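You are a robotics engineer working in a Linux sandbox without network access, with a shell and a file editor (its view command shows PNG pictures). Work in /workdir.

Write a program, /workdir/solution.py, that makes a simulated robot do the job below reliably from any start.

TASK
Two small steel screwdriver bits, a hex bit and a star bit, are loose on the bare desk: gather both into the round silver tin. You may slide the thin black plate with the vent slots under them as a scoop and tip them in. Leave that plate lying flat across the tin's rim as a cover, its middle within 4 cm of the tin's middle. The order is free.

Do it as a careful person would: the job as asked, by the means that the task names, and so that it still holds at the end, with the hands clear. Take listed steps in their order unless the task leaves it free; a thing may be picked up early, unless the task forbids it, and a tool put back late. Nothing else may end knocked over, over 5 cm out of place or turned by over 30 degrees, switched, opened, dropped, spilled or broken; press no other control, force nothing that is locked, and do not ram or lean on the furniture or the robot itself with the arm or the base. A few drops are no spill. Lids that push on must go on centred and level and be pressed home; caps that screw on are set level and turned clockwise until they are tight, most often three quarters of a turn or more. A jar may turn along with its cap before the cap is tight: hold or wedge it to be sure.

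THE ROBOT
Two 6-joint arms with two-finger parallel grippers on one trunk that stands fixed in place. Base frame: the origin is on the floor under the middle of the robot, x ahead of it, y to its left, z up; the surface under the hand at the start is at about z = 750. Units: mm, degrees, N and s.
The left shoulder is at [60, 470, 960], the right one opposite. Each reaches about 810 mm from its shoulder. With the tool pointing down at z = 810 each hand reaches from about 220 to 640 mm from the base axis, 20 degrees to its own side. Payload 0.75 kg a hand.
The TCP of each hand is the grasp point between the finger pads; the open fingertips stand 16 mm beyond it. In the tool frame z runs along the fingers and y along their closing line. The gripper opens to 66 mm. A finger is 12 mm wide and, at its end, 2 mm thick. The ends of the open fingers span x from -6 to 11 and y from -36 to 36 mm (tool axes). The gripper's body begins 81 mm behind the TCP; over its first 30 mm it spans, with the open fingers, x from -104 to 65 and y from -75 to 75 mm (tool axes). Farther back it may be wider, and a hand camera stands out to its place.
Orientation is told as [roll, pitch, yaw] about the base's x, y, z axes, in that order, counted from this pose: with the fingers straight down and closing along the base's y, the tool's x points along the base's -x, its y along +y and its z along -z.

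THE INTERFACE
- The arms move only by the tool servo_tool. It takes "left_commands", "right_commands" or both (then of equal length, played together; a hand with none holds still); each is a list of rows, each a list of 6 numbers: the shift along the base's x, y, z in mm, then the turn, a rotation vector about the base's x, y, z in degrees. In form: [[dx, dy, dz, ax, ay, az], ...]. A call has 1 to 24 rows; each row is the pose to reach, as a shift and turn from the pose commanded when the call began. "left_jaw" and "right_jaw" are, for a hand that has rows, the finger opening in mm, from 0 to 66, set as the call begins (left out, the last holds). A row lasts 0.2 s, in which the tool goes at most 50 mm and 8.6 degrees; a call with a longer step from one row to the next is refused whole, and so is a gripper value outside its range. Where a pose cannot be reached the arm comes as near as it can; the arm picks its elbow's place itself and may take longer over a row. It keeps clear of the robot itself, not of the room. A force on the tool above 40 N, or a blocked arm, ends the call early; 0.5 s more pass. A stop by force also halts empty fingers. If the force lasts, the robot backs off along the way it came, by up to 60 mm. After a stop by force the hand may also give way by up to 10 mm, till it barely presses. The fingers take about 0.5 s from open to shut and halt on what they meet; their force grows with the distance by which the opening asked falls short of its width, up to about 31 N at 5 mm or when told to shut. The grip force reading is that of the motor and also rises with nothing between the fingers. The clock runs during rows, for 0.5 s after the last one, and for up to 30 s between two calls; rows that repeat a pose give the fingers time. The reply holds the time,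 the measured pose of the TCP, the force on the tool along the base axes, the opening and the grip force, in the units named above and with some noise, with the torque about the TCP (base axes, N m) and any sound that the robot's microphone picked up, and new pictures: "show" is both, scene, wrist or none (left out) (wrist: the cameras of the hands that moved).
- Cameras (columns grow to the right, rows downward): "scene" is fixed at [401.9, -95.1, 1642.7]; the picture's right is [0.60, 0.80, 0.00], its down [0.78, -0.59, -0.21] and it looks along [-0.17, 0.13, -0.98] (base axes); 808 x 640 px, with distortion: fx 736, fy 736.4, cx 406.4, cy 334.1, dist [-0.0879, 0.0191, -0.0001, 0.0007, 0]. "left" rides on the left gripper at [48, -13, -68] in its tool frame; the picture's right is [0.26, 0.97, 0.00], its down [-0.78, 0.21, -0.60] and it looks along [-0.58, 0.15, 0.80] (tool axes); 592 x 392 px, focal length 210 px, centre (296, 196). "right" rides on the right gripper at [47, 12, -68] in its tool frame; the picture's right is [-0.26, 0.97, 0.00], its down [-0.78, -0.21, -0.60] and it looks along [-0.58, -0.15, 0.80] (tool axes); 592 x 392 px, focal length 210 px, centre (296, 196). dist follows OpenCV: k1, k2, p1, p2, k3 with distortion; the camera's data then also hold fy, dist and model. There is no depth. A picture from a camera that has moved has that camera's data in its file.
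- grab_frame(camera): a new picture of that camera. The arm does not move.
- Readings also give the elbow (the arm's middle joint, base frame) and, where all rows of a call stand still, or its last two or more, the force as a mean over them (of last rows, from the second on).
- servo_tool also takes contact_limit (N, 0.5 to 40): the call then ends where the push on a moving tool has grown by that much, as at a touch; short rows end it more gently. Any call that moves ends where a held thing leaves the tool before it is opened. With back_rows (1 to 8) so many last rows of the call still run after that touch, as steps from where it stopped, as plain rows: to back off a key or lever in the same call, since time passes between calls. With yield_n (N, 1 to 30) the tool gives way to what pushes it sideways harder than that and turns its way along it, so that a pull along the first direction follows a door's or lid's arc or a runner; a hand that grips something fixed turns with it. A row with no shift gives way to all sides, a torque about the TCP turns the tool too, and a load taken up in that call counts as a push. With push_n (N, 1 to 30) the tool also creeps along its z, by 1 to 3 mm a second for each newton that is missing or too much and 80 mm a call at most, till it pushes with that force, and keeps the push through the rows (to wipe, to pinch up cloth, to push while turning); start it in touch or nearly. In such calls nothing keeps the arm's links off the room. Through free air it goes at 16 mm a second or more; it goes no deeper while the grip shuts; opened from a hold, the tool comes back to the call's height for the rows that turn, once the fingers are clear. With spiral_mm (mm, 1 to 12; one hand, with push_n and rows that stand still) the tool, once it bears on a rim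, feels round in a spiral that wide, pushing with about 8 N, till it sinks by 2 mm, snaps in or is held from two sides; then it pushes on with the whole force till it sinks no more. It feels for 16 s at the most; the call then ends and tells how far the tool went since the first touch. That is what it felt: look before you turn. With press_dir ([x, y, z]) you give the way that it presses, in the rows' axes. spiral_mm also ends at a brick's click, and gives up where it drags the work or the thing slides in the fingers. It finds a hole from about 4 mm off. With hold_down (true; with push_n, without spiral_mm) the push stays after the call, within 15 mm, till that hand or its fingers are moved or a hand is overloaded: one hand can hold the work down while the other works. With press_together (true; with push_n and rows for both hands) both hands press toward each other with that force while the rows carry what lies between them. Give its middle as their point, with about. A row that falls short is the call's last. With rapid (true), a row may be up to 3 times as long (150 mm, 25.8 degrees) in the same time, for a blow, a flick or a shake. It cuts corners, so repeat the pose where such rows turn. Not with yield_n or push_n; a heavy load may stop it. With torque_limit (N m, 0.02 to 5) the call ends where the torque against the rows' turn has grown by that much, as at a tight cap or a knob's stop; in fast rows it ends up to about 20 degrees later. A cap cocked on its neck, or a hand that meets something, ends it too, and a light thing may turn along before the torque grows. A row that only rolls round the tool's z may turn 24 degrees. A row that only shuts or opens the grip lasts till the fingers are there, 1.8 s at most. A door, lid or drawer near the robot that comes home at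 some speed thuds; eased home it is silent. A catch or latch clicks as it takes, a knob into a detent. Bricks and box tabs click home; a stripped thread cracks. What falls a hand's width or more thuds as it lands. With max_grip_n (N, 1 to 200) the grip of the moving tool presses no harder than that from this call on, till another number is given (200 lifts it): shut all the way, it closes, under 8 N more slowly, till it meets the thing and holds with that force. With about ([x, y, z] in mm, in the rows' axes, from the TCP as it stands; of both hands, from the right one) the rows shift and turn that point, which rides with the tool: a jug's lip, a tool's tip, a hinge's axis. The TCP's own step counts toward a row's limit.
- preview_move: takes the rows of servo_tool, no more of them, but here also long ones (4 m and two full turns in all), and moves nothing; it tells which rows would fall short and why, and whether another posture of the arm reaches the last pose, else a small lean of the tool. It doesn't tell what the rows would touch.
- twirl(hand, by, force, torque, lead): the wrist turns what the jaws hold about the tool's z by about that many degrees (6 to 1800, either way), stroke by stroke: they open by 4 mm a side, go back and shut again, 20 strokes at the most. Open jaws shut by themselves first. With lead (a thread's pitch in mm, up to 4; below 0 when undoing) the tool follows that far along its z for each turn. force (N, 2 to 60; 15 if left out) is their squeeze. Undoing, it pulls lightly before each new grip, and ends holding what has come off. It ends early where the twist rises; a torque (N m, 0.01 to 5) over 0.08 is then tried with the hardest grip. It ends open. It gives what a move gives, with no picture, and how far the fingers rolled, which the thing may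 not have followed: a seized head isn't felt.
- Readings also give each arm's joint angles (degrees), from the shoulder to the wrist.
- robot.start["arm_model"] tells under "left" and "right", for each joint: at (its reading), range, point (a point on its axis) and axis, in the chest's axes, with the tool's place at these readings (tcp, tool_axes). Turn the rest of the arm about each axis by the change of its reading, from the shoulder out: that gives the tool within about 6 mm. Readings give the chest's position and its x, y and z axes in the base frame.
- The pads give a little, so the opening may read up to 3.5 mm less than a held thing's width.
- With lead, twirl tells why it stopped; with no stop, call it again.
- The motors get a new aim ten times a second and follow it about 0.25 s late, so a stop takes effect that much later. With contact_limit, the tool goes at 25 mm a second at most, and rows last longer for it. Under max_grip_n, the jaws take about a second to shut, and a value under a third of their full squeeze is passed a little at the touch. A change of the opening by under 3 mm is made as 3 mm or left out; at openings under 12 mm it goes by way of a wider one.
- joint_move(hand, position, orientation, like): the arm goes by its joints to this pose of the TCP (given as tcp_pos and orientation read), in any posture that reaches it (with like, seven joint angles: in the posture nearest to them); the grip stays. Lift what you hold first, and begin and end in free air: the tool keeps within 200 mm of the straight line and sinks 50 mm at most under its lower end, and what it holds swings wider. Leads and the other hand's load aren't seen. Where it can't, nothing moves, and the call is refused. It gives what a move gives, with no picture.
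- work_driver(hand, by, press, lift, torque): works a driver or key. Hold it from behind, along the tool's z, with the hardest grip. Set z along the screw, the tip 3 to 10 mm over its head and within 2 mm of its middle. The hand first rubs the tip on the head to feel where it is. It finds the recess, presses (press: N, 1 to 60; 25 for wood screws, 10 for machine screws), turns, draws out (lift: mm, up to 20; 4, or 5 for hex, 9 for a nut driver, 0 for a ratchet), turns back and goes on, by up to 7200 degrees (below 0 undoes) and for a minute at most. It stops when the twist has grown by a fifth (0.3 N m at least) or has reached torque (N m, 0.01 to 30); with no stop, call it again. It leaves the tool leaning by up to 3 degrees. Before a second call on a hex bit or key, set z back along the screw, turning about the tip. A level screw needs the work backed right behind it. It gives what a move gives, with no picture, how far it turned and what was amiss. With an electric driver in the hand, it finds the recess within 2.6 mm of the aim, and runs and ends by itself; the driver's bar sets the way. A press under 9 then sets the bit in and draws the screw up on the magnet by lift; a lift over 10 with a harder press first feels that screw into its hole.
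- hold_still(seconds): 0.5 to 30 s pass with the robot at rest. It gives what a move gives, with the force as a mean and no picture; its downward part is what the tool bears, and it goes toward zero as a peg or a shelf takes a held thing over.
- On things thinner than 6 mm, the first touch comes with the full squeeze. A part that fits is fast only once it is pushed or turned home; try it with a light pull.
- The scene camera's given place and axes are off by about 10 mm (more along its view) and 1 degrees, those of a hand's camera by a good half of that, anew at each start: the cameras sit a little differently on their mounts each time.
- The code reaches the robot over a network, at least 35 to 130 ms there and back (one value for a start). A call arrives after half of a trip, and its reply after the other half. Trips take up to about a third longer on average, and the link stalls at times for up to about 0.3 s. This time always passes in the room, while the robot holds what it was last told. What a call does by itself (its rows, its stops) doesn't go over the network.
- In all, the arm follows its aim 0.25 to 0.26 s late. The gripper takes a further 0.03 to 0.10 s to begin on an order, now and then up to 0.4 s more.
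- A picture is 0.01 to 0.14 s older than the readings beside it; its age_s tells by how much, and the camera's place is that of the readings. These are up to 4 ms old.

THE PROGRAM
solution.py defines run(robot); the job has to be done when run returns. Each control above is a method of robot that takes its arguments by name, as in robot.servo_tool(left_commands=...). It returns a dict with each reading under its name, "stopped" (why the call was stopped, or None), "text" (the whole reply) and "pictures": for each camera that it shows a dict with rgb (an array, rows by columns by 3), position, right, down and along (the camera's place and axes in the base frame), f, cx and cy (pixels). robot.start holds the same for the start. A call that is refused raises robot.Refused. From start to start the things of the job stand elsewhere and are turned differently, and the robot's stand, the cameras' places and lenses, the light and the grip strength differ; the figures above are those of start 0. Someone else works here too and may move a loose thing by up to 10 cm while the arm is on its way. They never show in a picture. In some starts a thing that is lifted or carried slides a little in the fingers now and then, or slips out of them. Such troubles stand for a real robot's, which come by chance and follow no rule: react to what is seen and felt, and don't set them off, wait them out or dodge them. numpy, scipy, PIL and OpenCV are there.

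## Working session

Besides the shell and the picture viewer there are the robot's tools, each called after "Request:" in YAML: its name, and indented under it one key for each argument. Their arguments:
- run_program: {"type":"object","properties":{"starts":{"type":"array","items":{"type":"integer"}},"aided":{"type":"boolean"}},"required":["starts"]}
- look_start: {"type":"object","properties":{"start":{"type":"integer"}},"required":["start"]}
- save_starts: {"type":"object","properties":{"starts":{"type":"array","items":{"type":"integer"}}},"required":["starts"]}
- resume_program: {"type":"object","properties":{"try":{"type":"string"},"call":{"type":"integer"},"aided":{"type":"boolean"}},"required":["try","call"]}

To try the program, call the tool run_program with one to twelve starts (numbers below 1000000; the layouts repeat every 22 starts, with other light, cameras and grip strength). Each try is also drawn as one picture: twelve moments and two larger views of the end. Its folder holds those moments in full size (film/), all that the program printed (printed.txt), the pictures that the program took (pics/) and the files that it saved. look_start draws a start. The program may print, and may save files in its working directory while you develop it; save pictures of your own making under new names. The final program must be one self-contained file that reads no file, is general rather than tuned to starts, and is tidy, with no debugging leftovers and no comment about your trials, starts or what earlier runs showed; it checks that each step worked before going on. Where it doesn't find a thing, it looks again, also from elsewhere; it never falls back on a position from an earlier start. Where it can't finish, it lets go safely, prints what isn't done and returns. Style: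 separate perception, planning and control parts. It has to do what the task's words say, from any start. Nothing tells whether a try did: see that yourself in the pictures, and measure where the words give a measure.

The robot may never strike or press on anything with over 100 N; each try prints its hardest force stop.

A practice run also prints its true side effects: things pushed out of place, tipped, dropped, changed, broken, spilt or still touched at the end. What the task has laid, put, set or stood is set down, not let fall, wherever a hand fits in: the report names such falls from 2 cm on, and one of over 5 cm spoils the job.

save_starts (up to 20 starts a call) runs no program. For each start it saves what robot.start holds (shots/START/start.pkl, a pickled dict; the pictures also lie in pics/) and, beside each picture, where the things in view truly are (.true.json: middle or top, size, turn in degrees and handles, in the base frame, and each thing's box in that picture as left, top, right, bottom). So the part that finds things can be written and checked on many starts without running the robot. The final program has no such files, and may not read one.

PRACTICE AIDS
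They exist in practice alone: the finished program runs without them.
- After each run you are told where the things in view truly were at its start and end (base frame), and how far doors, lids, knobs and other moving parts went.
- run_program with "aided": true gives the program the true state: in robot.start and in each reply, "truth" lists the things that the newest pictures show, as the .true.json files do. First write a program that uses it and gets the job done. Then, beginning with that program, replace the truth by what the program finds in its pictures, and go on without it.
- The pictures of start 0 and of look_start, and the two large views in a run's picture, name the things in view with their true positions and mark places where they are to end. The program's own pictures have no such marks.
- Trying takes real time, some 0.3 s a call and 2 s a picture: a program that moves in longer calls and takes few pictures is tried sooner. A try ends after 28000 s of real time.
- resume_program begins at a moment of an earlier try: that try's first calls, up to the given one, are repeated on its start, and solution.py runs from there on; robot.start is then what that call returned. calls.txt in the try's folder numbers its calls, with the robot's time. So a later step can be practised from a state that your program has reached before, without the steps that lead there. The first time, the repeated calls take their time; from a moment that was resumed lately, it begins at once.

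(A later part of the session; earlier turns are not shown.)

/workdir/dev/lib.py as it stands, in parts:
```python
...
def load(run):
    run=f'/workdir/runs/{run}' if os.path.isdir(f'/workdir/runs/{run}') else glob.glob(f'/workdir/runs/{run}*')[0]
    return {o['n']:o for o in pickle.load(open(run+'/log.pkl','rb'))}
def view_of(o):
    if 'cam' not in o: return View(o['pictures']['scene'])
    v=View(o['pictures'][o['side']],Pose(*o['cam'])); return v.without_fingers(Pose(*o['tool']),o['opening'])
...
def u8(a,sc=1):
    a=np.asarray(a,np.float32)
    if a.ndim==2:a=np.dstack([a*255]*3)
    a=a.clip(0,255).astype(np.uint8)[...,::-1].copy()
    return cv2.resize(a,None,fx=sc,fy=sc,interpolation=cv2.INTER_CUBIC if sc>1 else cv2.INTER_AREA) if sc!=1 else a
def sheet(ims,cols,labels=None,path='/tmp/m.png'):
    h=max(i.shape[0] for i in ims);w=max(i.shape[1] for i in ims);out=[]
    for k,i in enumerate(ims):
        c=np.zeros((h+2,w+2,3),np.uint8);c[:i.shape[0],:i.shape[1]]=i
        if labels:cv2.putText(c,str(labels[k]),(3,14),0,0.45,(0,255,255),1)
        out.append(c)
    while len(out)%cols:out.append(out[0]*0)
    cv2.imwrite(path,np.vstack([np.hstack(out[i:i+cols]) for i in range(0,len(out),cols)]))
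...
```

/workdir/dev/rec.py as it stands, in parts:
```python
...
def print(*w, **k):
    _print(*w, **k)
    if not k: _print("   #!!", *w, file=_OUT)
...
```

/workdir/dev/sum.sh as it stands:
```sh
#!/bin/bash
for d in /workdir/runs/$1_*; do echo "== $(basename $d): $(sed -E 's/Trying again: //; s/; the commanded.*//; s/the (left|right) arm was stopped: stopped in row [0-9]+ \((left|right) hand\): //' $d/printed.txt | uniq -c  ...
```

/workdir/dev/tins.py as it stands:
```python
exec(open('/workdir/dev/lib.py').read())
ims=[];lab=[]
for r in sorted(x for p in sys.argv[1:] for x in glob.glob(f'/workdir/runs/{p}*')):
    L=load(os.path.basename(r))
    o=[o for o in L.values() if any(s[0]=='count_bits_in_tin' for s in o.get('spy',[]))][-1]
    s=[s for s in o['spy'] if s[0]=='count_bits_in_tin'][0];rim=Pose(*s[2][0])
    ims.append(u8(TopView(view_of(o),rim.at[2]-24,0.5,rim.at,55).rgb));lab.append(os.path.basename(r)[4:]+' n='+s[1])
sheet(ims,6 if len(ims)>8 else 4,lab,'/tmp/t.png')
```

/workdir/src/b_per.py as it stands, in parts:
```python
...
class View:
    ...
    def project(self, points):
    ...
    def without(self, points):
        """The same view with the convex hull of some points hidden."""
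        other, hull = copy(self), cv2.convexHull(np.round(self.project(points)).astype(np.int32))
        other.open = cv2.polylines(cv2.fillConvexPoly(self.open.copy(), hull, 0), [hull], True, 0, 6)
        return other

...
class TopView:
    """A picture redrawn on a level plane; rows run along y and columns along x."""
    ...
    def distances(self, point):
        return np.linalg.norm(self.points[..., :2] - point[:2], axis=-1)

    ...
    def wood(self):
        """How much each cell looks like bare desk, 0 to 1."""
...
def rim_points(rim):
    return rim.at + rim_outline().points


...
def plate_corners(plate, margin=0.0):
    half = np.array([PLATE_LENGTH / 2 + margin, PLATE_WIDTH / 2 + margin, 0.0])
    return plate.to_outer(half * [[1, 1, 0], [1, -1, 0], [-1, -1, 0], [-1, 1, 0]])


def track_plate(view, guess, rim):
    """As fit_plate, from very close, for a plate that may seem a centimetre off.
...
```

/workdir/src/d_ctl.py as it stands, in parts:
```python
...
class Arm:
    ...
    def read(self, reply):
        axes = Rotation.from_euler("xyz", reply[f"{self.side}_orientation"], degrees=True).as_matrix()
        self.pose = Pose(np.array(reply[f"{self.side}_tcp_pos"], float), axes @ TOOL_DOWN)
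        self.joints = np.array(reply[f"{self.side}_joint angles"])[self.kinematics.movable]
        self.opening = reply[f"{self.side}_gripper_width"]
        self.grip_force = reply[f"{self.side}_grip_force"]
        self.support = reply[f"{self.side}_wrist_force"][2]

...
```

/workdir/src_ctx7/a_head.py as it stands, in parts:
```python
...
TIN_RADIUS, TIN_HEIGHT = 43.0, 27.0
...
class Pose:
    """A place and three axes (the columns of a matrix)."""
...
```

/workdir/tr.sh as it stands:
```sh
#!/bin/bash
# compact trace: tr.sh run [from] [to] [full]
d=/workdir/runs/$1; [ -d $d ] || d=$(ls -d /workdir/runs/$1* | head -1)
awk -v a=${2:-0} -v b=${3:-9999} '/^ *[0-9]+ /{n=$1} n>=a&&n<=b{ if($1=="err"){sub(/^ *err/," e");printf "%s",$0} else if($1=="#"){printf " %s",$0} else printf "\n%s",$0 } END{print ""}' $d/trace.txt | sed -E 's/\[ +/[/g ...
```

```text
truly, at the start (base frame, mm): hex bit middle [446.0, -140.0, 752.0], turned -90.0 degrees; screw tin middle [377.0, -37.0, 764.0], turned -4.0 degrees; star bit middle [416.0, 50.0, 752.0], turned -90.0 degrees; memory cover middle [350.0, 130.0, 751.0], turned -90.0 degrees; stickered netbook right touchpad button middle [459.0, 182.0, 775.0], slid to -0.0 (shut 0.0, open 1.0); stickered netbook left touchpad button middle [452.0, 221.0, 775.0], slid to -0.0 (shut 0.0, open 1.0); stickered netbook lid middle [548.0, 218.0, 782.0], turned to -0.0 degrees (shut 0.0, open 115.0); stickered netbook top cover middle [543.0, 217.0, 765.0], turned -80.0 degrees; stickered netbook middle [555.0, 219.0, 762.0], turned -80.0 degrees; plain netbook right touchpad button middle [304.0, 393.0, 775.0], slid to -0.0 (shut 0.0, open 1.0); rubber pad middle [406.0, -28.0, 753.0], turned 81.0 degrees; plain netbook left touchpad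 button middle [285.0, 428.0, 775.0], slid to -0.0 (shut 0.0, open 1.0); plain netbook top cover middle [365.0, 449.0, 765.0], turned -61.0 degrees; plain netbook middle [370.0, 452.0, 761.0], turned -61.0 degrees; dusting brush middle [418.0, -231.0, 756.0], turned 23.0 degrees; plain netbook lid middle [498.0, 522.0, 843.0], turned to 134.3 degrees (shut 0.0, open 115.0)
truly, at the end (base frame, mm): screw tin middle [377.0, -37.0, 764.0], turned -4.0 degrees; memory cover middle [374.0, -40.0, 778.0], turned -86.0 degrees; plain netbook top cover middle [365.0, 449.0, 765.0], turned -61.0 degrees; plain netbook middle [370.0, 452.0, 761.0], turned -61.0 degrees; spare netbook keyboard middle [385.0, -530.0, 752.0], turned -86.0 degrees; plain netbook lid middle [498.0, 522.0, 843.0], turned to 134.3 degrees (shut 0.0, open 115.0); plain netbook power button middle [478.0, 390.0, 776.0], slid to -0.0 (shut 0.0, open 1.0); toothbrush middle [442.0, -283.0, 756.0], turned 21.0 degrees; stickered netbook left touchpad button middle [452.0, 221.0, 775.0], slid to -0.0 (shut 0.0, open 1.0); dusting brush middle [418.0, -231.0, 756.0], turned 23.0 degrees; stickered netbook right touchpad button middle [459.0, 182.0, 775.0], slid to -0.0 (shut 0.0, open 1.0); long flat screwdriver middle [484.0, -316.0, 763.0], turned 30.0 degrees; stickered netbook lid middle [548.0, 218.0, 782.0], turned to -0.0 degrees (shut 0.0, open 115.0); stickered netbook top cover middle [543.0, 217.0, 765.0], turned -80.0 degrees; stickered netbook middle [555.0, 219.0, 762.0], turned -80.0 degrees
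truly, parts that move: stickered netbook right touchpad button slides from 0 (shut) to 1 (open) mm: -0 at the start, -0 to -0 on the way, -0 at the end; stickered netbook left touchpad button slides from 0 (shut) to 1 (open) mm: -0 at the start, -0 to -0 on the way, -0 at the end; stickered netbook lid turns from 0 (shut) to 115 (open) degrees: -0 at the start, -0 to -0 on the way, -0 at the end; plain netbook right touchpad button slides from 0 (shut) to 1 (open) mm: -0 at the start, -0 to -0 on the way, -0 at the end; plain netbook left touchpad button slides from 0 (shut) to 1 (open) mm: -0 at the start, -0 to -0 on the way, -0 at the end; plain netbook lid turns from 0 (shut) to 115 (open) degrees: 134.3 at the start, 134.3 to 134.3 on the way, 134.3 at the end; plain netbook power button slides from 0 (shut) to 1 (open) mm: -0 at the start, -0 to -0 on the way, -0 at the end; power supply switch turns from -12 (shut) to 12 (open) degrees: -12 at the start, -12 to -12 on the way, -12 at the end

start 72: the program ran to its end; ended at 306 s after 215 calls; force stops 0; side effects: none; picture: runs/028_start72/film.png
truly, at the start (base frame, mm): hex bit middle [446.0, -90.0, 752.0], turned -90.0 degrees; screw tin middle [364.0, -46.0, 764.0], turned -133.0 degrees; star bit middle [416.0, 100.0, 752.0], turned -90.0 degrees; memory cover middle [350.0, 180.0, 751.0], turned -90.0 degrees; rubber pad middle [353.0, -74.0, 753.0], turned -48.0 degrees; dusting brush middle [418.0, -181.0, 756.0], turned 23.0 degrees; toothbrush middle [442.0, -233.0, 756.0], turned 21.0 degrees; long flat screwdriver middle [484.0, -266.0, 763.0], turned 30.0 degrees; stickered netbook lid middle [548.0, 268.0, 782.0], turned to -0.0 degrees (shut 0.0, open 115.0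); stickered netbook top cover middle [543.0, 267.0, 765.0], turned -80.0 degrees; stickered netbook middle [555.0, 269.0, 762.0], turned -80.0 degrees; plain netbook right touchpad button middle [304.0, 443.0, 775.0], slid to -0.0 (shut 0.0, open 1.0); charging plug middle [636.0, -160.0, 756.0], turned 8.0 degrees; plain netbook power button middle [478.0, 440.0, 776.0], slid to -0.0 (shut 0.0, open 1.0); plain netbook left touchpad button middle [285.0, 478.0, 775.0], slid to -0.0 (shut 0.0, open 1.0); spare netbook keyboard middle [385.0, -480.0, 752.0], turned -86.0 degrees
truly, at the end (base frame, mm): screw tin middle [367.0, -51.0, 764.0], turned -134.0 degrees; memory cover middle [359.0, -45.0, 778.0], turned -91.0 degrees; plain netbook top cover middle [365.0, 499.0, 765.0], turned -61.0 degrees; plain netbook middle [370.0, 502.0, 761.0], turned -61.0 degrees; spare netbook keyboard middle [385.0, -480.0, 752.0], turned -86.0 degrees; stickered netbook left touchpad button middle [453.0, 270.0, 775.0], slid to -0.0 (shut 0.0, open 1.0); plain netbook power button middle [478.0, 440.0, 776.0], slid to -0.0 (shut 0.0, open 1.0); toothbrush middle [442.0, -233.0, 756.0], turned 21.0 degrees; stickered netbook right touchpad button middle [460.0, 231.0, 775.0], slid to -0.0 (shut 0.0, open 1.0); dusting brush middle [418.0, -181.0, 756.0], turned 23.0 degrees; stickered netbook lid middle [549.0, 268.0, 782.0], turned to -0.0 degrees (shut 0.0, open 115.0); stickered netbook top cover middle [544.0, 267.0, 765.0], turned -79.0 degrees; stickered netbook middle [556.0, 269.0, 762.0], turned -79.0 degrees; long flat screwdriver middle [484.0, -266.0, 763.0], turned 30.0 degrees
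truly, parts that move: stickered netbook lid turns from 0 (shut) to 115 (open) degrees: -0 at the start, -0 to -0 on the way, -0 at the end; plain netbook right touchpad button slides from 0 (shut) to 1 (open) mm: -0 at the start, -0 to -0 on the way, -0 at the end; plain netbook power button slides from 0 (shut) to 1 (open) mm: -0 at the start, -0 to -0 on the way, -0 at the end; plain netbook left touchpad button slides from 0 (shut) to 1 (open) mm: -0 at the start, -0 to -0 on the way, -0 at the end; plain netbook lid turns from 0 (shut) to 115 (open) degrees: 134.3 at the start, 134.3 to 134.3 on the way, 134.3 at the end; stickered netbook left touchpad button slides from 0 (shut) to 1 (open) mm: -0 at the start, -0 to -0 on the way, -0 at the end; stickered netbook right touchpad button slides from 0 (shut) to 1 (open) mm: -0 at the start, -0 to -0 on the way, -0 at the end; power supply switch turns from -12 (shut) to 12 (open) degrees: -12 at the start, -12 to -12 on the way, -12 at the end
Trying again: the left arm was stopped: stopped in row 1 (left hand): the held thing left the tool; the commanded pose is now the measured one.
Trying again: the left arm was stopped: stopped in row 4 (left hand): the held thing left the tool; the commanded pose is now the measured one.
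Trying again: the tin is no longer where it was.

start 73: the program ran to its end; ended at 156 s after 102 calls; force stops 0; side effects: none; picture: runs/028_start73/film.png
truly, at the start (base frame, mm): hex bit middle [446.0, -140.0, 752.0], turned -90.0 degrees; screw tin middle [341.0, -27.0, 764.0], turned -24.0 degrees; star bit middle [416.0, 50.0, 752.0], turned -90.0 degrees; memory cover middle [350.0, 130.0, 751.0], turned -90.0 degrees; stickered netbook right touchpad button middle [459.0, 181.0, 775.0], slid to -0.0 (shut 0.0, open 1.0); stickered netbook left touchpad button middle [452.0, 221.0, 775.0], slid to -0.0 (shut 0.0, open 1.0); rubber pad middle [371.0, -28.0, 753.0], turned 61.0 degrees; stickered netbook lid middle [548.0, 218.0, 782.0], turned to -0.0 degrees (shut 0.0, open 115.0); stickered netbook top cover middle [543.0, 217.0, 765.0], turned -80.0 degrees; stickered netbook middle [555.0, 219.0, 762.0], turned -80.0 degrees; plain netbook right touchpad button middle [304.0, 393.0, 775.0], slid to -0.0 (shut 0.0, open 1.0); dusting brush middle [418.0, -231.0, 756.0], turned 23.0 degrees; toothbrush middle [442.0, -283.0, 756.0], turned 21.0 degrees; plain netbook power button middle [478.0, 389.0, 776.0], slid to -0.0 (shut 0.0, open 1.0); plain netbook left touchpad button middle [285.0, 428.0, 775.0], slid to -0.0 (shut 0.0, open 1.0); plain netbook top cover middle [365.0, 449.0, 765.0], turned -61.0 degrees
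truly, at the end (base frame, mm): screw tin middle [341.0, -28.0, 764.0], turned -24.0 degrees; memory cover middle [342.0, -32.0, 778.0], turned -96.0 degrees; plain netbook left touchpad button middle [285.0, 428.0, 775.0], slid to -0.0 (shut 0.0, open 1.0); plain netbook right touchpad button middle [304.0, 393.0, 775.0], slid to -0.0 (shut 0.0, open 1.0); plain netbook top cover middle [365.0, 449.0, 765.0], turned -61.0 degrees; plain netbook middle [370.0, 452.0, 761.0], turned -61.0 degrees; spare netbook keyboard middle [385.0, -530.0, 752.0], turned -86.0 degrees; plain netbook lid middle [498.0, 522.0, 843.0], turned to 134.3 degrees (shut 0.0, open 115.0); plain netbook power button middle [478.0, 389.0, 776.0], slid to -0.0 (shut 0.0, open 1.0); toothbrush middle [442.0, -283.0, 756.0], turned 21.0 degrees; dusting brush middle [418.0, -231.0, 756.0], turned 23.0 degrees; long flat screwdriver middle [484.0, -316.0, 763.0], turned 30.0 degrees; stickered netbook lid middle [548.0, 218.0, 782.0], turned to -0.0 degrees (shut 0.0, open 115.0); stickered netbook top cover middle [543.0, 217.0, 765.0], turned -80.0 degrees; stickered netbook middle [555.0, 219.0, 762.0], turned -80.0 degrees
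truly, parts that move: stickered netbook right touchpad button slides from 0 (shut) to 1 (open) mm: -0 at the start, -0 to -0 on the way, -0 at the end; stickered netbook left touchpad button slides from 0 (shut) to 1 (open) mm: -0 at the start, -0 to -0 on the way, -0 at the end; stickered netbook lid turns from 0 (shut) to 115 (open) degrees: -0 at the start, -0 to -0 on the way, -0 at the end; plain netbook right touchpad button slides from 0 (shut) to 1 (open) mm: -0 at the start, -0 to -0 on the way, -0 at the end; plain netbook power button slides from 0 (shut) to 1 (open) mm: -0 at the start, -0 to -0 on the way, -0 at the end; plain netbook left touchpad button slides from 0 (shut) to 1 (open) mm: -0 at the start, -0 to -0 on the way, -0 at the end; plain netbook lid turns from 0 (shut) to 115 (open) degrees: 134.3 at the start, 134.3 to 134.3 on the way, 134.3 at the end; power supply switch turns from -12 (shut) to 12 (open) degrees: -12 at the start, -12 to -12 on the way, -12 at the end

start 74: the program ran to its end; ended at 155 s after 103 calls; force stops 0; side effects: none; picture: runs/028_start74/film.png
truly, at the start (base frame, mm): hex bit middle [446.0, -140.0, 752.0], turned -90.0 degrees; screw tin middle [425.0, -61.0, 764.0], turned 92.0 degrees; star bit middle [416.0, 50.0, 752.0], turned -90.0 degrees; memory cover middle [350.0, 130.0, 751.0], turned -90.0 degrees; dusting brush middle [418.0, -231.0, 756.0], turned 23.0 degrees; rubber pad middle [413.0, -33.0, 753.0], turned 177.0 degrees; toothbrush middle [442.0, -283.0, 756.0], turned 21.0 degrees; stickered netbook right touchpad button middle [459.0, 182.0, 775.0], slid to -0.0 (shut 0.0, open 1.0); stickered netbook left touchpad button middle [452.0, 221.0, 775.0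], slid to -0.0 (shut 0.0, open 1.0); long flat screwdriver middle [484.0, -316.0, 763.0], turned 30.0 degrees; stickered netbook lid middle [548.0, 218.0, 782.0], turned to -0.0 degrees (shut 0.0, open 115.0); stickered netbook top cover middle [543.0, 217.0, 765.0], turned -80.0 degrees; stickered netbook middle [555.0, 219.0, 762.0], turned -80.0 degrees; charging plug middle [636.0, -210.0, 756.0], turned 8.0 degrees; plain netbook right touchpad button middle [304.0, 393.0, 775.0], slid to -0.0 (shut 0.0, open 1.0); plain netbook left touchpad button middle [285.0, 428.0, 775.0], slid to -0.0 (shut 0.0, open 1.0)
truly, at the end (base frame, mm): hex bit middle [421.0, -49.0, 754.0], turned -89.0 degrees; screw tin middle [425.0, -61.0, 764.0], turned 92.0 degrees; memory cover middle [424.0, -63.0, 778.0], turned -67.0 degrees; plain netbook top cover middle [365.0, 449.0, 765.0], turned -61.0 degrees; plain netbook middle [370.0, 452.0, 761.0], turned -61.0 degrees; spare netbook keyboard middle [385.0, -530.0, 752.0], turned -86.0 degrees; toothbrush middle [442.0, -283.0, 756.0], turned 21.0 degrees; dusting brush middle [418.0, -231.0, 756.0], turned 23.0 degrees; long flat screwdriver middle [484.0, -316.0, 763.0], turned 30.0 degrees; stickered netbook lid middle [548.0, 218.0, 782.0], turned to -0.0 degrees (shut 0.0, open 115.0)
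truly, parts that move: stickered netbook right touchpad button slides from 0 (shut) to 1 (open) mm: -0 at the start, -0 to -0 on the way, -0 at the end; stickered netbook left touchpad button slides from 0 (shut) to 1 (open) mm: -0 at the start, -0 to -0 on the way, -0 at the end; stickered netbook lid turns from 0 (shut) to 115 (open) degrees: -0 at the start, -0 to -0 on the way, -0 at the end; plain netbook right touchpad button slides from 0 (shut) to 1 (open) mm: -0 at the start, -0 to -0 on the way, -0 at the end; plain netbook left touchpad button slides from 0 (shut) to 1 (open) mm: -0 at the start, -0 to -0 on the way, -0 at the end; plain netbook lid turns from 0 (shut) to 115 (open) degrees: 134.3 at the start, 134.3 to 134.3 on the way, 134.3 at the end; power supply switch turns from -12 (shut) to 12 (open) degrees: -12 at the start, -12 to -12 on the way, -12 at the end; voltage dial turns from 0 (shut) to 240 (open) degrees: 0 at the start, 0 to 0 on the way, 0 at the end

start 75: the program ran to its end; ended at 222 s after 183 calls; force stops 1, the hardest at 40 N; side effects: none; picture: runs/028_start75/film.png
truly, at the start (base frame, mm): hex bit middle [446.0, -90.0, 752.0], turned -90.0 degrees; screw tin middle [333.0, 81.0, 764.0], turned -91.0 degrees; star bit middle [416.0, 100.0, 752.0], turned -90.0 degrees; memory cover middle [350.0, 180.0, 751.0], turned -90.0 degrees; stickered netbook right touchpad button middle [459.0, 232.0, 775.0], slid to -0.0 (shut 0.0, open 1.0); stickered netbook left touchpad button middle [452.0, 271.0, 775.0], slid to -0.0 (shut 0.0, open 1.0); dusting brush middle [418.0, -181.0, 756.0], turned 23.0 degrees; rubber pad middle [344.0, 53.0, 753.0], turned -6.0 degrees; toothbrush middle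 [442.0, -233.0, 756.0], turned 21.0 degrees; stickered netbook lid middle [548.0, 268.0, 782.0], turned to -0.0 degrees (shut 0.0, open 115.0); stickered netbook top cover middle [543.0, 267.0, 765.0], turned -80.0 degrees; stickered netbook middle [555.0, 269.0, 762.0], turned -80.0 degrees; long flat screwdriver middle [484.0, -266.0, 763.0], turned 30.0 degrees; plain netbook right touchpad button middle [304.0, 443.0, 775.0], slid to -0.0 (shut 0.0, open 1.0); plain netbook power button middle [478.0, 440.0, 776.0], slid to -0.0 (shut 0.0, open 1.0); plain netbook left touchpad button middle [285.0, 478.0, 775.0], slid to -0.0 (shut 0.0, open 1.0)
truly, at the end (base frame, mm): screw tin middle [333.0, 80.0, 764.0], turned -90.0 degrees; memory cover middle [331.0, 80.0, 778.0], turned -93.0 degrees; plain netbook right touchpad button middle [304.0, 443.0, 775.0], slid to -0.0 (shut 0.0, open 1.0); plain netbook left touchpad button middle [285.0, 478.0, 775.0], slid to -0.0 (shut 0.0, open 1.0); plain netbook top cover middle [365.0, 499.0, 765.0], turned -61.0 degrees; plain netbook middle [370.0, 502.0, 761.0], turned -61.0 degrees; spare netbook keyboard middle [385.0, -480.0, 752.0], turned -86.0 degrees; plain netbook power button middle [478.0, 440.0, 776.0], slid to -0.0 (shut 0.0, open 1.0); stickered netbook left touchpad button middle [452.0, 271.0, 775.0], slid to -0.0 (shut 0.0, open 1.0); plain netbook lid middle [498.0, 572.0, 843.0], turned to 134.3 degrees (shut 0.0, open 115.0); toothbrush middle [442.0, -233.0, 756.0], turned 21.0 degrees; stickered netbook right touchpad button middle [459.0, 232.0, 775.0], slid to -0.0 (shut 0.0, open 1.0); dusting brush middle [418.0, -181.0, 756.0], turned 23.0 degrees; stickered netbook lid middle [548.0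, 268.0, 782.0], turned to -0.0 degrees (shut 0.0, open 115.0); stickered netbook top cover middle [543.0, 267.0, 765.0], turned -80.0 degrees; stickered netbook middle [555.0, 269.0, 762.0], turned -80.0 degrees
truly, parts that move: stickered netbook right touchpad button slides from 0 (shut) to 1 (open) mm: -0 at the start, -0 to -0 on the way, -0 at the end; stickered netbook left touchpad button slides from 0 (shut) to 1 (open) mm: -0 at the start, -0 to -0 on the way, -0 at the end; stickered netbook lid turns from 0 (shut) to 115 (open) degrees: -0 at the start, -0 to -0 on the way, -0 at the end; plain netbook right touchpad button slides from 0 (shut) to 1 (open) mm: -0 at the start, -0 to -0 on the way, -0 at the end; plain netbook power button slides from 0 (shut) to 1 (open) mm: -0 at the start, -0 to -0 on the way, -0 at the end; plain netbook left touchpad button slides from 0 (shut) to 1 (open) mm: -0 at the start, -0 to -0 on the way, -0 at the end; plain netbook lid turns from 0 (shut) to 115 (open) degrees: 134.3 at the start, 134.3 to 134.3 on the way, 134.3 at the end; power supply switch turns from -12 (shut) to 12 (open) degrees: -12 at the start, -12 to -12 on the way, -12 at the end
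Trying again: the left arm was stopped: stopped in row 2 (left hand): the force on the tool passed its limit at 40 N (the readings are from after the stop); the commanded pose is now the measured one.

start 76: the program ran to its end; ended at 152 s after 110 calls; force stops 0; side effects: none; picture: runs/028_start76/film.png
truly, at the start (base frame, mm): hex bit middle [446.0, -140.0, 752.0], turned -90.0 degrees; screw tin middle [385.0, -16.0, 764.0], turned 94.0 degrees; star bit middle [416.0, 50.0, 752.0], turned -90.0 degrees; memory cover middle [350.0, 130.0, 751.0], turned -90.0 degrees; stickered netbook lid middle [548.0, 218.0, 782.0], turned to -0.0 degrees (shut 0.0, open 115.0); stickered netbook top cover middle [543.0, 217.0, 765.0], turned -80.0 degrees; stickered netbook middle [555.0, 219.0, 762.0], turned -80.0 degrees; rubber pad middle [372.0, 11.0, 753.0], turned 179.0 degrees; plain netbook right touchpad button middle [304.0, 393.0, 775.0], slid to -0.0 (shut 0.0, open 1.0); plain netbook power button middle [478.0, 389.0, 776.0], slid to -0.0 (shut 0.0, open 1.0); plain netbook left touchpad button middle [285.0, 428.0, 775.0], slid to -0.0 (shut 0.0, open 1.0); plain netbook top cover middle [365.0, 449.0, 765.0], turned -61.0 degrees; plain netbook middle [370.0, 452.0, 761.0], turned -61.0 degrees; dusting brush middle [418.0, -231.0, 756.0], turned 23.0 degrees; plain netbook lid middle [498.0, 522.0, 843.0], turned to 134.3 degrees (shut 0.0, open 115.0); toothbrush middle [442.0, -283.0, 756.0], turned 21.0 degrees
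truly, at the end (base frame, mm): screw tin middle [385.0, -17.0, 764.0], turned 94.0 degrees; memory cover middle [383.0, -21.0, 778.0], turned -79.0 degrees; plain netbook right touchpad button middle [304.0, 393.0, 775.0], slid to -0.0 (shut 0.0, open 1.0); plain netbook top cover middle [365.0, 449.0, 765.0], turned -61.0 degrees; plain netbook middle [370.0, 452.0, 761.0], turned -61.0 degrees; plain netbook lid middle [498.0, 522.0, 843.0], turned to 134.3 degrees (shut 0.0, open 115.0); spare netbook keyboard middle [385.0, -530.0, 752.0], turned -86.0 degrees; plain netbook power button middle [478.0, 389.0, 776.0], slid to -0.0 (shut 0.0, open 1.0); toothbrush middle [442.0, -283.0, 756.0], turned 21.0 degrees; stickered netbook left touchpad button middle [452.0, 221.0, 775.0], slid to -0.0 (shut 0.0, open 1.0); dusting brush middle [418.0, -231.0, 756.0], turned 23.0 degrees; stickered netbook right touchpad button middle [459.0, 181.0, 775.0], slid to -0.0 (shut 0.0, open 1.0); long flat screwdriver middle [484.0, -316.0, 763.0], turned 30.0 degrees; stickered netbook lid middle [548.0, 218.0, 782.0], turned to -0.0 degrees (shut 0.0, open 115.0); stickered netbook top cover middle [543.0, 217.0, 765.0], turned -80.0 degrees; stickered netbook middle [555.0, 219.0, 762.0], turned -80.0 degrees
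truly, parts that move: stickered netbook lid turns from 0 (shut) to 115 (open) degrees: -0 at the start, -0 to -0 on the way, -0 at the end; plain netbook right touchpad button slides from 0 (shut) to 1 (open) mm: -0 at the start, -0 to -0 on the way, -0 at the end; plain netbook power button slides from 0 (shut) to 1 (open) mm: -0 at the start, -0 to -0 on the way, -0 at the end; plain netbook left touchpad button slides from 0 (shut) to 1 (open) mm: -0 at the start, -0 to -0 on the way, -0 at the end; plain netbook lid turns from 0 (shut) to 115 (open) degrees: 134.3 at the start, 134.3 to 134.3 on the way, 134.3 at the end; stickered netbook left touchpad button slides from 0 (shut) to 1 (open) mm: -0 at the start, -0 to -0 on the way, -0 at the end; stickered netbook right touchpad button slides from 0 (shut) to 1 (open) mm: -0 at the start, -0 to -0 on the way, -0 at the end; power supply switch turns from -12 (shut) to 12 (open) degrees: -12 at the start, -12 to -12 on the way, -12 at the end

start 77: the program ran to its end; ended at 225 s after 167 calls; force stops 0; side effects: none; picture: runs/028_start77/film.png
truly, at the start (base frame, mm): hex bit middle [446.0, -140.0, 752.0], turned -90.0 degrees; screw tin middle [407.0, -19.0, 764.0], turned 92.0 degrees; star bit middle [416.0, 50.0, 752.0], turned -90.0 degrees; memory cover middle [350.0, 130.0, 751.0], turned -90.0 degrees; dusting brush middle [418.0, -231.0, 756.0], turned 23.0 degrees; toothbrush middle [442.0, -283.0, 756.0], turned 21.0 degrees; long flat screwdriver middle [484.0, -316.0, 763.0], turned 30.0 degrees; rubber pad middle [395.0, 9.0, 753.0], turned 177.0 degrees; charging plug middle [636.0, -210.0, 756.0], turned 8.0 degrees; spare netbook keyboard middle [385.0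, -530.0, 752.0], turned -86.0 degrees; plain netbook right touchpad button middle [304.0, 393.0, 775.0], slid to -0.0 (shut 0.0, open 1.0); stickered netbook lid middle [548.0, 218.0, 782.0], turned to -0.0 degrees (shut 0.0, open 115.0); stickered netbook top cover middle [543.0, 217.0, 765.0], turned -80.0 degrees; voltage dial middle [773.0, -222.0, 842.0], turned to 0.0 degrees (shut 0.0, open 240.0); power supply switch middle [771.0, -147.0, 837.0], turned to -12.0 degrees (shut -12.0, open 12.0); stickered netbook middle [555.0, 219.0, 762.0], turned -80.0 degrees
truly, at the end (base frame, mm): screw tin middle [408.0, -21.0, 764.0], turned 92.0 degrees; memory cover middle [406.0, -21.0, 778.0], turned -71.0 degrees; plain netbook left touchpad button middle [285.0, 428.0, 775.0], slid to -0.0 (shut 0.0, open 1.0); plain netbook right touchpad button middle [304.0, 393.0, 775.0], slid to -0.0 (shut 0.0, open 1.0); plain netbook top cover middle [365.0, 449.0, 765.0], turned -61.0 degrees; plain netbook middle [370.0, 452.0, 761.0], turned -61.0 degrees; spare netbook keyboard middle [385.0, -530.0, 752.0], turned -86.0 degrees; plain netbook power button middle [478.0, 389.0, 776.0], slid to -0.0 (shut 0.0, open 1.0); plain netbook lid middle [498.0, 522.0, 843.0], turned to 134.3 degrees (shut 0.0, open 115.0); toothbrush middle [442.0, -283.0, 756.0], turned 21.0 degrees; dusting brush middle [418.0, -231.0, 756.0], turned 23.0 degrees; long flat screwdriver middle [484.0, -316.0, 763.0], turned 30.0 degrees; stickered netbook lid middle [548.0, 218.0, 782.0], turned to -0.0 degrees (shut 0.0, open 115.0); stickered netbook top cover middle [543.0, 217.0, 765.0], turned -80.0 degrees; stickered netbook middle [555.0, 219.0, 762.0], turned -80.0 degrees
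truly, parts that move: plain netbook right touchpad button slides from 0 (shut) to 1 (open) mm: -0 at the start, -0 to -0 on the way, -0 at the end; stickered netbook lid turns from 0 (shut) to 115 (open) degrees: -0 at the start, -0 to -0 on the way, -0 at the end; voltage dial turns from 0 (shut) to 240 (open) degrees: 0 at the start, 0 to 0 on the way, 0 at the end; power supply switch turns from -12 (shut) to 12 (open) degrees: -12 at the start, -12 to -12 on the way, -12 at the end; plain netbook left touchpad button slides from 0 (shut) to 1 (open) mm: -0 at the start, -0 to -0 on the way, -0 at the end; plain netbook power button slides from 0 (shut) to 1 (open) mm: -0 at the start, -0 to -0 on the way, -0 at the end; plain netbook lid turns from 0 (shut) to 115 (open) degrees: 134.3 at the start, 134.3 to 134.3 on the way, 134.3 at the end; parts box lid turns from 0 (shut) to 105 (open) degrees: -0 at the start, -0 to -0 on the way, -0 at the end
Trying again: the left arm was stopped: stopped in row 6 (left hand): the held thing left the tool; the commanded pose is now the measured one.
Trying again: the left arm was stopped: stopped in row 6 (left hand): the held thing left the tool; the commanded pose is now the measured one.

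start 78: the program ran to its end; ended at 150 s after 105 calls; force stops 0; side effects: none; picture: runs/028_start78/film.png
truly, at the start (base frame, mm): hex bit middle [446.0, -140.0, 752.0], turned -90.0 degrees; screw tin middle [398.0, -23.0, 764.0], turned -127.0 degrees; star bit middle [416.0, 50.0, 752.0], turned -90.0 degrees; memory cover middle [350.0, 130.0, 751.0], turned -90.0 degrees; dusting brush middle [418.0, -231.0, 756.0], turned 23.0 degrees; toothbrush middle [442.0, -283.0, 756.0], turned 21.0 degrees; rubber pad middle [390.0, -52.0, 753.0], turned -42.0 degrees; stickered netbook right touchpad button middle [459.0, 181.0, 775.0], slid to -0.0 (shut 0.0, open 1.0); stickered netbook left touchpad button middle [452.0, 221.0, 775.0], slid to -0.0 (shut 0.0, open 1.0); long flat screwdriver middle [484.0, -316.0, 763.0], turned 30.0 degrees; stickered netbook lid middle [548.0, 218.0, 782.0], turned to -0.0 degrees (shut 0.0, open 115.0); stickered netbook top cover middle [543.0, 217.0, 765.0], turned -80.0 degrees; stickered netbook middle [555.0, 219.0, 762.0], turned -80.0 degrees; charging plug middle [636.0, -210.0, 756.0], turned 8.0 degrees; plain netbook right touchpad button middle [304.0, 393.0, 775.0], slid to -0.0 (shut 0.0, open 1.0); plain netbook left touchpad button middle [285.0, 428.0, 775.0], slid to -0.0 (shut 0.0, open 1.0)
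truly, at the end (base frame, mm): screw tin middle [398.0, -24.0, 764.0], turned -127.0 degrees; memory cover middle [397.0, -26.0, 778.0], turned -74.0 degrees; plain netbook left touchpad button middle [285.0, 428.0, 775.0], slid to -0.0 (shut 0.0, open 1.0); plain netbook right touchpad button middle [304.0, 393.0, 775.0], slid to -0.0 (shut 0.0, open 1.0); plain netbook top cover middle [365.0, 449.0, 765.0], turned -61.0 degrees; plain netbook middle [370.0, 452.0, 761.0], turned -61.0 degrees; spare netbook keyboard middle [385.0, -530.0, 752.0], turned -86.0 degrees; plain netbook power button middle [478.0, 389.0, 776.0], slid to -0.0 (shut 0.0, open 1.0); plain netbook lid middle [498.0, 522.0, 843.0], turned to 134.3 degrees (shut 0.0, open 115.0); toothbrush middle [442.0, -283.0, 756.0], turned 21.0 degrees; stickered netbook left touchpad button middle [452.0, 221.0, 775.0], slid to -0.0 (shut 0.0, open 1.0); dusting brush middle [418.0, -231.0, 756.0], turned 23.0 degrees; stickered netbook right touchpad button middle [459.0, 181.0, 775.0], slid to -0.0 (shut 0.0, open 1.0); long flat screwdriver middle [484.0, -316.0, 763.0], turned 30.0 degrees; stickered netbook lid middle [548.0, 218.0, 782.0], turned to -0.0 degrees (shut 0.0, open 115.0); stickered netbook top cover middle [543.0, 217.0, 765.0], turned -80.0 degrees
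truly, parts that move: stickered netbook right touchpad button slides from 0 (shut) to 1 (open) mm: -0 at the start, -0 to -0 on the way, -0 at the end; stickered netbook left touchpad button slides from 0 (shut) to 1 (open) mm: -0 at the start, -0 to -0 on the way, -0 at the end; stickered netbook lid turns from 0 (shut) to 115 (open) degrees: -0 at the start, -0 to -0 on the way, -0 at the end; plain netbook right touchpad button slides from 0 (shut) to 1 (open) mm: -0 at the start, -0 to -0 on the way, -0 at the end; plain netbook left touchpad button slides from 0 (shut) to 1 (open) mm: -0 at the start, -0 to -0 on the way, -0 at the end; plain netbook lid turns from 0 (shut) to 115 (open) degrees: 134.3 at the start, 134.3 to 134.3 on the way, 134.3 at the end; plain netbook power button slides from 0 (shut) to 1 (open) mm: -0 at the start, -0 to -0 on the way, -0 at the end

start 79: the program ran to its end; ended at 150 s after 102 calls; force stops 0; side effects: none; picture: runs/028_start79/film.png
truly, at the start (base frame, mm): hex bit middle [446.0, -140.0, 752.0], turned -90.0 degrees; screw tin middle [338.0, -111.0, 764.0], turned 6.0 degrees; star bit middle [416.0, 50.0, 752.0], turned -90.0 degrees; memory cover middle [350.0, 130.0, 751.0], turned -90.0 degrees; stickered netbook right touchpad button middle [459.0, 181.0, 775.0], slid to -0.0 (shut 0.0, open 1.0); stickered netbook left touchpad button middle [452.0, 221.0, 775.0], slid to -0.0 (shut 0.0, open 1.0); dusting brush middle [418.0, -231.0, 756.0], turned 23.0 degrees; toothbrush middle [442.0, -283.0, 756.0], turned 21.0 degrees; rubber pad middle [365.0, -97.0, 753.0], turned 91.0 degrees; stickered netbook lid middle [548.0, 218.0, 782.0], turned to -0.0 degrees (shut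 0.0, open 115.0); stickered netbook top cover middle [543.0, 217.0, 765.0], turned -80.0 degrees; stickered netbook middle [555.0, 219.0, 762.0], turned -80.0 degrees; long flat screwdriver middle [484.0, -316.0, 763.0], turned 30.0 degrees; plain netbook right touchpad button middle [304.0, 393.0, 775.0], slid to -0.0 (shut 0.0, open 1.0); plain netbook power button middle [478.0, 389.0, 776.0], slid to -0.0 (shut 0.0, open 1.0); plain netbook left touchpad button middle [285.0, 428.0, 775.0], slid to -0.0 (shut 0.0, open 1.0)
truly, at the end (base frame, mm): screw tin middle [338.0, -113.0, 764.0], turned 6.0 degrees; memory cover middle [335.0, -111.0, 778.0], turned -97.0 degrees; plain netbook left touchpad button middle [285.0, 428.0, 775.0], slid to -0.0 (shut 0.0, open 1.0); plain netbook right touchpad button middle [304.0, 393.0, 775.0], slid to -0.0 (shut 0.0, open 1.0); plain netbook top cover middle [365.0, 449.0, 765.0], turned -61.0 degrees; plain netbook middle [370.0, 452.0, 761.0], turned -61.0 degrees; plain netbook power button middle [478.0, 389.0, 776.0], slid to -0.0 (shut 0.0, open 1.0); plain netbook lid middle [498.0, 522.0, 843.0], turned to 134.3 degrees (shut 0.0, open 115.0); spare netbook keyboard middle [385.0, -530.0, 752.0], turned -86.0 degrees; toothbrush middle [442.0, -283.0, 756.0], turned 21.0 degrees; dusting brush middle [418.0, -231.0, 756.0], turned 23.0 degrees; rubber pad middle [365.0, -99.0, 753.0], turned 91.0 degrees; long flat screwdriver middle [484.0, -316.0, 763.0], turned 30.0 degrees; stickered netbook lid middle [548.0, 218.0, 782.0], turned to -0.0 degrees (shut 0.0, open 115.0); stickered netbook top cover middle [543.0, 217.0, 765.0], turned -80.0 degrees; stickered netbook middle [555.0, 219.0, 762.0], turned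 -80.0 degrees
truly, parts that move: stickered netbook right touchpad button slides from 0 (shut) to 1 (open) mm: -0 at the start, -0 to -0 on the way, -0 at the end; stickered netbook left touchpad button slides from 0 (shut) to 1 (open) mm: -0 at the start, -0 to -0 on the way, -0 at the end; stickered netbook lid turns from 0 (shut) to 115 (open) degrees: -0 at the start, -0 to -0 on the way, -0 at the end; plain netbook right touchpad button slides from 0 (shut) to 1 (open) mm: -0 at the start, -0 to -0 on the way, -0 at the end; plain netbook power button slides from 0 (shut) to 1 (open) mm: -0 at the start, -0 to -0 on the way, -0 at the end; plain netbook left touchpad button slides from 0 (shut) to 1 (open) mm: -0 at the start, -0 to -0 on the way, -0 at the end; plain netbook lid turns from 0 (shut) to 115 (open) degrees: 134.3 at the start, 134.3 to 134.3 on the way, 134.3 at the end; power supply switch turns from -12 (shut) to 12 (open) degrees: -12 at the start, -12 to -12 on the way, -12 at the end
```

```bash
cd /workdir && python3 dev/tins.py 028 && dev/sum.sh 028 && grep -n "#!!" -B14 runs/028_start72/trace.txt | grep -v "err" | cut -c1-170 | head -70
```

```text
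== 028_start68: 
== 028_start69: 
== 028_start70: 
== 028_start71: 
== 028_start72:  2 the held thing left the tool; 1 the tin is no longer where it was.;
== 028_start73: 
== 028_start74: 
== 028_start75:  1 the force on the tool passed its limit at 40 N (the readings are from after the stop);
== 028_start76: 
== 028_start77:  2 the held thing left the tool;
== 028_start78: 
== 028_start79: 
221- 92 l t138 p[397.5 188.4 763.7] o[   4.3  -15.  -103.5] Fz7.4 w65.7 g0  
223- 93 l t139 p[397.7 187.3 762.8] o[   4.4  -15.2 -103.5] Fz8.9 w65.4 g0  
225- 94 l t140 p[398.1 186.8 762.5] o[   4.5  -15.4 -104. ] Fz15.5 w66.0 g0  
227- 95 l t142 p[398.  186.8 762.5] o[   4.5  -15.4 -104. ] Fz10.1 w66.0 g0  
228- 96 picture left
229-   # track_plate [397.7 190.1 746.3] y-102 n[-5.1 -3.3] 110/110
230- 97 l t143 p[398.1 186.  762.7] o[   4.5  -15.5 -103.6] Fz8.7 w54.3 g25  
231- 98 l t145 p[396.7 186.8 805.7] o[   4.1  -15.2 -103.9] Fz-10.4 w45.3 g0  
233- 99 l t146 p[398.  186.7 807.1] o[   4.4  -15.2 -104. ] Fz0.0 w47.4 g0 stopped in row 1 (left hand): the held thing left the tool; the commanded pose is now the measu
234:   #!! Trying again: the left arm was stopped: stopped in row 1 (left hand): the held thing left the tool; the commanded pose is now the measured one.
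--
303-129 picture left
304-   # track_plate [397.8 188.8 746.3] y-100 n[-5.  -3.6] 118/118
305-130 l t187 p[399.1 188.2 763.1] o[   4.7  -15.5 -101. ] Fz10.0 w54.3 g25  
306-131 l t189 p[396.6 190.8 806.8] o[   4.5  -14.9 -101.3] Fz-10.0 w54.3 g25  
308-132 l t190 p[398.4 187.8 809.5] o[   4.5  -15.6 -100.9] Fz-10.1 w54.3 g25  
310-133 l t191 p[399.3 174.6 812.2] o[   4.3  -16.4 -100.6] Fz2.3 w54.3 g25  
312-134 l t193 p[389.1 113.4 808.3] o[  1.7 -18.2 -98.8] Fz1.9 w54.3 g26  
314-135 l t195 p[382.5  52.  808.9] o[ -0.1 -20.1 -97.5] Fz2.0 w54.3 g25  
316-136 l t197 p[377.9  -0.8 807.9] o[  0.4 -19.8 -97.9] Fz-1.0 w47.1 g0 stopped in row 4 (left hand): the held thing left the tool; the commanded pose is now the measure
317:   #!! Trying again: the left arm was stopped: stopped in row 4 (left hand): the held thing left the tool; the commanded pose is now the measured one.
--
369-160 l t229 p[368.8  31.  772.4] o[  4.5 -29.2 -94.7] Fz7.1 w66.0 g0  
371-161 picture left
372-   # track_plate [367.7  37.8 757.2] y-94 n[-3.3 14.5] 63/83
373-162 l t231 p[369.4  30.6 772.9] o[  4.9 -29.3 -95.3] Fz5.7 w54.3 g25  
374-163 l t233 p[368.9  30.4 812.3] o[  4.8 -29.  -95.2] Fz-9.2 w54.3 g25  
376-164 l t234 p[365.6  17.2 810.6] o[  2.8 -24.  -96.5] Fz1.7 w54.3 g25  
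378-165 l t236 p[354.6 -48.8 807.9] o[  0.3 -14.8 -99.7] Fz0.6 w54.3 g25  
380-166 picture left
381-   # track_plate [354.8 -47.6 794.3] y-99 n[-1.9 -0.3] 86/98
382-   # tin_has_left True
383:   #!! Trying again: the tin is no longer where it was.
```

View /tmp/t.png

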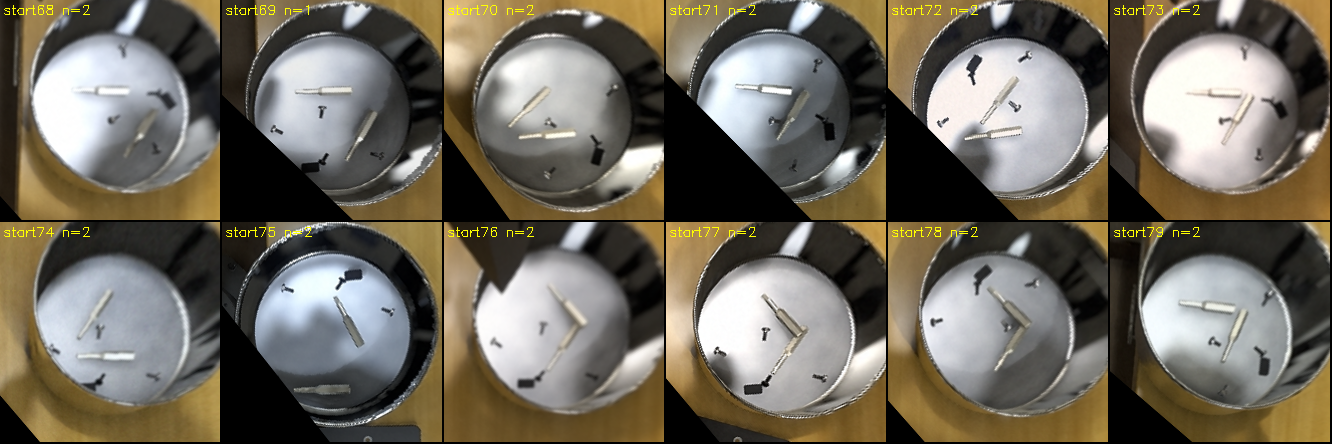

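```bash
cd /workdir && cat > /tmp/dbg.py <<'E'
exec(open('/workdir/dev/lib.py').read())
L=load('028_start72')
ims=[]
o=L[166];v=view_of(o)
a=[a for name,r,a in o['spy'] if name=='tin_has_left'][-1];rim=Pose(*a[0])
g=Pose(*[a for name,r,a in o['spy'] if name=='track_plate'][-1][0])
f=track_plate(v,g,rim)
w=v.without(plate_corners(f.pose,1))
im=u8(v.rgb);cv2.polylines(im,[np.round(v.project(rim_points(rim))).astype(np.int32)],True,(0,255,0),1)
top = TopView(w, rim.at[2], 1.0, rim.at, TIN_RADIUS)
opening = (top.distances(rim.at) < TIN_RADIUS - 2) & (top.seen > 0)
print(rim.at,top.wood()[opening].sum(),opening.sum())
ims=[im,u8(top.rgb*opening[...,None],4)]
for n in (96,161): ims.append(u8(view_of(L[n]).rgb))
sheet(ims,2)
E
python3 /tmp/dbg.py; ./tr.sh 028_start72 60 96; ./tr.sh 028_start72 137 200; grep -n "#!!" -B22 runs/028_start75/trace.txt | grep -v "err" | cut -c1-170
```

```text
[356.5 -39.8 766.4] 145.7797 149
 62 picture left # find_tin [374 -48 774] y0 s0.70 # fit_rim [370.9 -48.1 773.5] y-0 n[-7.1 -2.6] 97/98 # count_bits_in_tin 2
 65 picture left # find_plate [356 184 748.5]] y79 n[-4.9 -3.4]
 67 picture left # find_plate [413.3 178.7 748.5]] y77 n[-4.7 -3.5]
 69 picture left # find_plate [416.2 193 748.5]] y78 n[-4.8 -4.3] # covers False # plan_plate_grasps [P(p-20 a0 c2.0)] # plan_plate_shift [-10 5 0]
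 80 l p[396.9 197.7 810.5] o[4 -14.7 -103.7] Fz-10.1 w14.4 e [-11.1 6.6 -9.8]
 83 picture left # find_plate [403.2 200.8 748.5]] y78 n[-4.8 -3.9] # plan_plate_grasps [P(p-20 a0 c2.0)] # plan_plate_shift None # plan_plate_grasps [P(p-20 a0 c2.0)]
 85 picture left # track_plate [401.4 194.7 746.8]] 109/109
 88 picture left # track_plate [398.6 191.5 745.7]] 115/115
 90 picture left # track_plate [397.7 190.1 746.3]] 113/113
 96 picture left # track_plate [397.7 190.1 746.3]] 110/110
142 picture scene # find_plate [396 20 751.5] y100 s0.83
145 picture left # find_plate [388 22 748.5]] y88 n[-3.6 13.8]
147 picture left # find_plate [384.7 34.5 748.5]] y88 n[-3.6 13.9] # fit_rim [356.5 -39.8 766.4] y-0 n[-5.9 -2.7] 75/75 # covers False # plan_plate_grasps [P(p-15 a0 c1.0)]
149 picture left # track_plate [374 30 758.6]] 66/77
152 picture left # track_plate [370.4 30.3 759.3]] 69/83
157 picture left # track_plate [367.8 28.9 759.6]] 66/87
161 picture left # track_plate [367.7 37.8 757.2]] 63/83
166 picture left # track_plate [354.8 -47.6 794.3]] 86/98 # tin_has_left True
 #!! Trying again: the tin is no longer where it was.
177 picture scene # find_plate [398 18 751.5] y100 s0.77
180 picture left # find_plate [390 22 748.5]] y89 n[-3 13.7]
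182 picture left # find_plate [384.5 33.6 748.5]] y90 s0.78 # find_plate [384.5 33.6 764.7]] y88 n[-3.8 13.6] # fit_rim [355.4 -42.2 764.4] y-0 n[-5.9 -2.9] 72/72 # covers False # plan_plate_grasps [P(p-15 a0 c1.0)]
184 picture left # track_plate [376.6 29.1 759.2]] 65/78
187 picture left # track_plate [373.1 29.3 759.6]] 68/83
191 picture left # track_plate [370.6 35.3 757.7]] 65/83
195 picture left # track_plate [367.9 28.5 760.2]] 88/109
197 picture left # track_plate [368.2 29 760.3]] 88/109
199 picture left # track_plate [368.2 29.5 759.6]] 91/110
266-121 l t149 p[357.8 175.6 773.7] o[ -9.6 -11.9 -89. ] Fz8.5 w65.9 g0  
268-122 l t150 p[358.  175.6 773.5] o[ -9.5 -11.9 -89. ] Fz13.8 w65.3 g0  
270-123 l t151 p[358.2 175.6 773.5] o[ -9.5 -12.  -88.9] Fz16.5 w65.0 g0  
272-124 l t152 p[358.2 175.6 773.5] o[ -9.5 -12.  -88.9] Fz14.6 w65.0 g0  
273-125 picture left
274-   # track_plate [353.3 179.7 754. ] y-91 n[10.3  1.6] 105/121
275-126 l t153 p[358.3 175.7 773.8] o[-10.  -12.3 -88.8] Fz17.1 w65.3 g0  
276-127 picture left
277-   # track_plate [353.5 179.6 754. ] y-91 n[11.2  1.5] 104/122
278-128 l t154 p[359.2 175.5 774.5] o[-11.7 -12.  -88.5] Fz20.4 w65.0 g0  
279-129 picture left
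280-   # track_plate [353.5 179.5 753.4] y-91 n[11.5  1.6] 99/121
281-130 l t156 p[359.4 175.5 774.5] o[-11.7 -12.1 -88.4] Fz25.3 w64.6 g0  
282-131 picture left
283-   # track_plate [353.6 179.5 753.5] y-91 n[11.7  1.7] 100/121
284-132 l t157 p[359.8 175.4 774.6] o[-12.1 -12.2 -88.1] Fz28.0 w64.3 g0  
285-133 picture left
286-   # track_plate [353.7 179.5 753.4] y-91 n[12.   1.6] 99/120
287-134 l t158 p[359.4 175.3 775.1] o[-12.3 -12.2 -88. ] Fz4.8 w65.3 g0 stopped in row 2 (left hand): the force on the tool passed its limit at 40 N (the readings are fro
288:   #!! Trying again: the left arm was stopped: stopped in row 2 (left hand): the force on the tool passed its limit at 40 N (the readings are from after the stop); th
```

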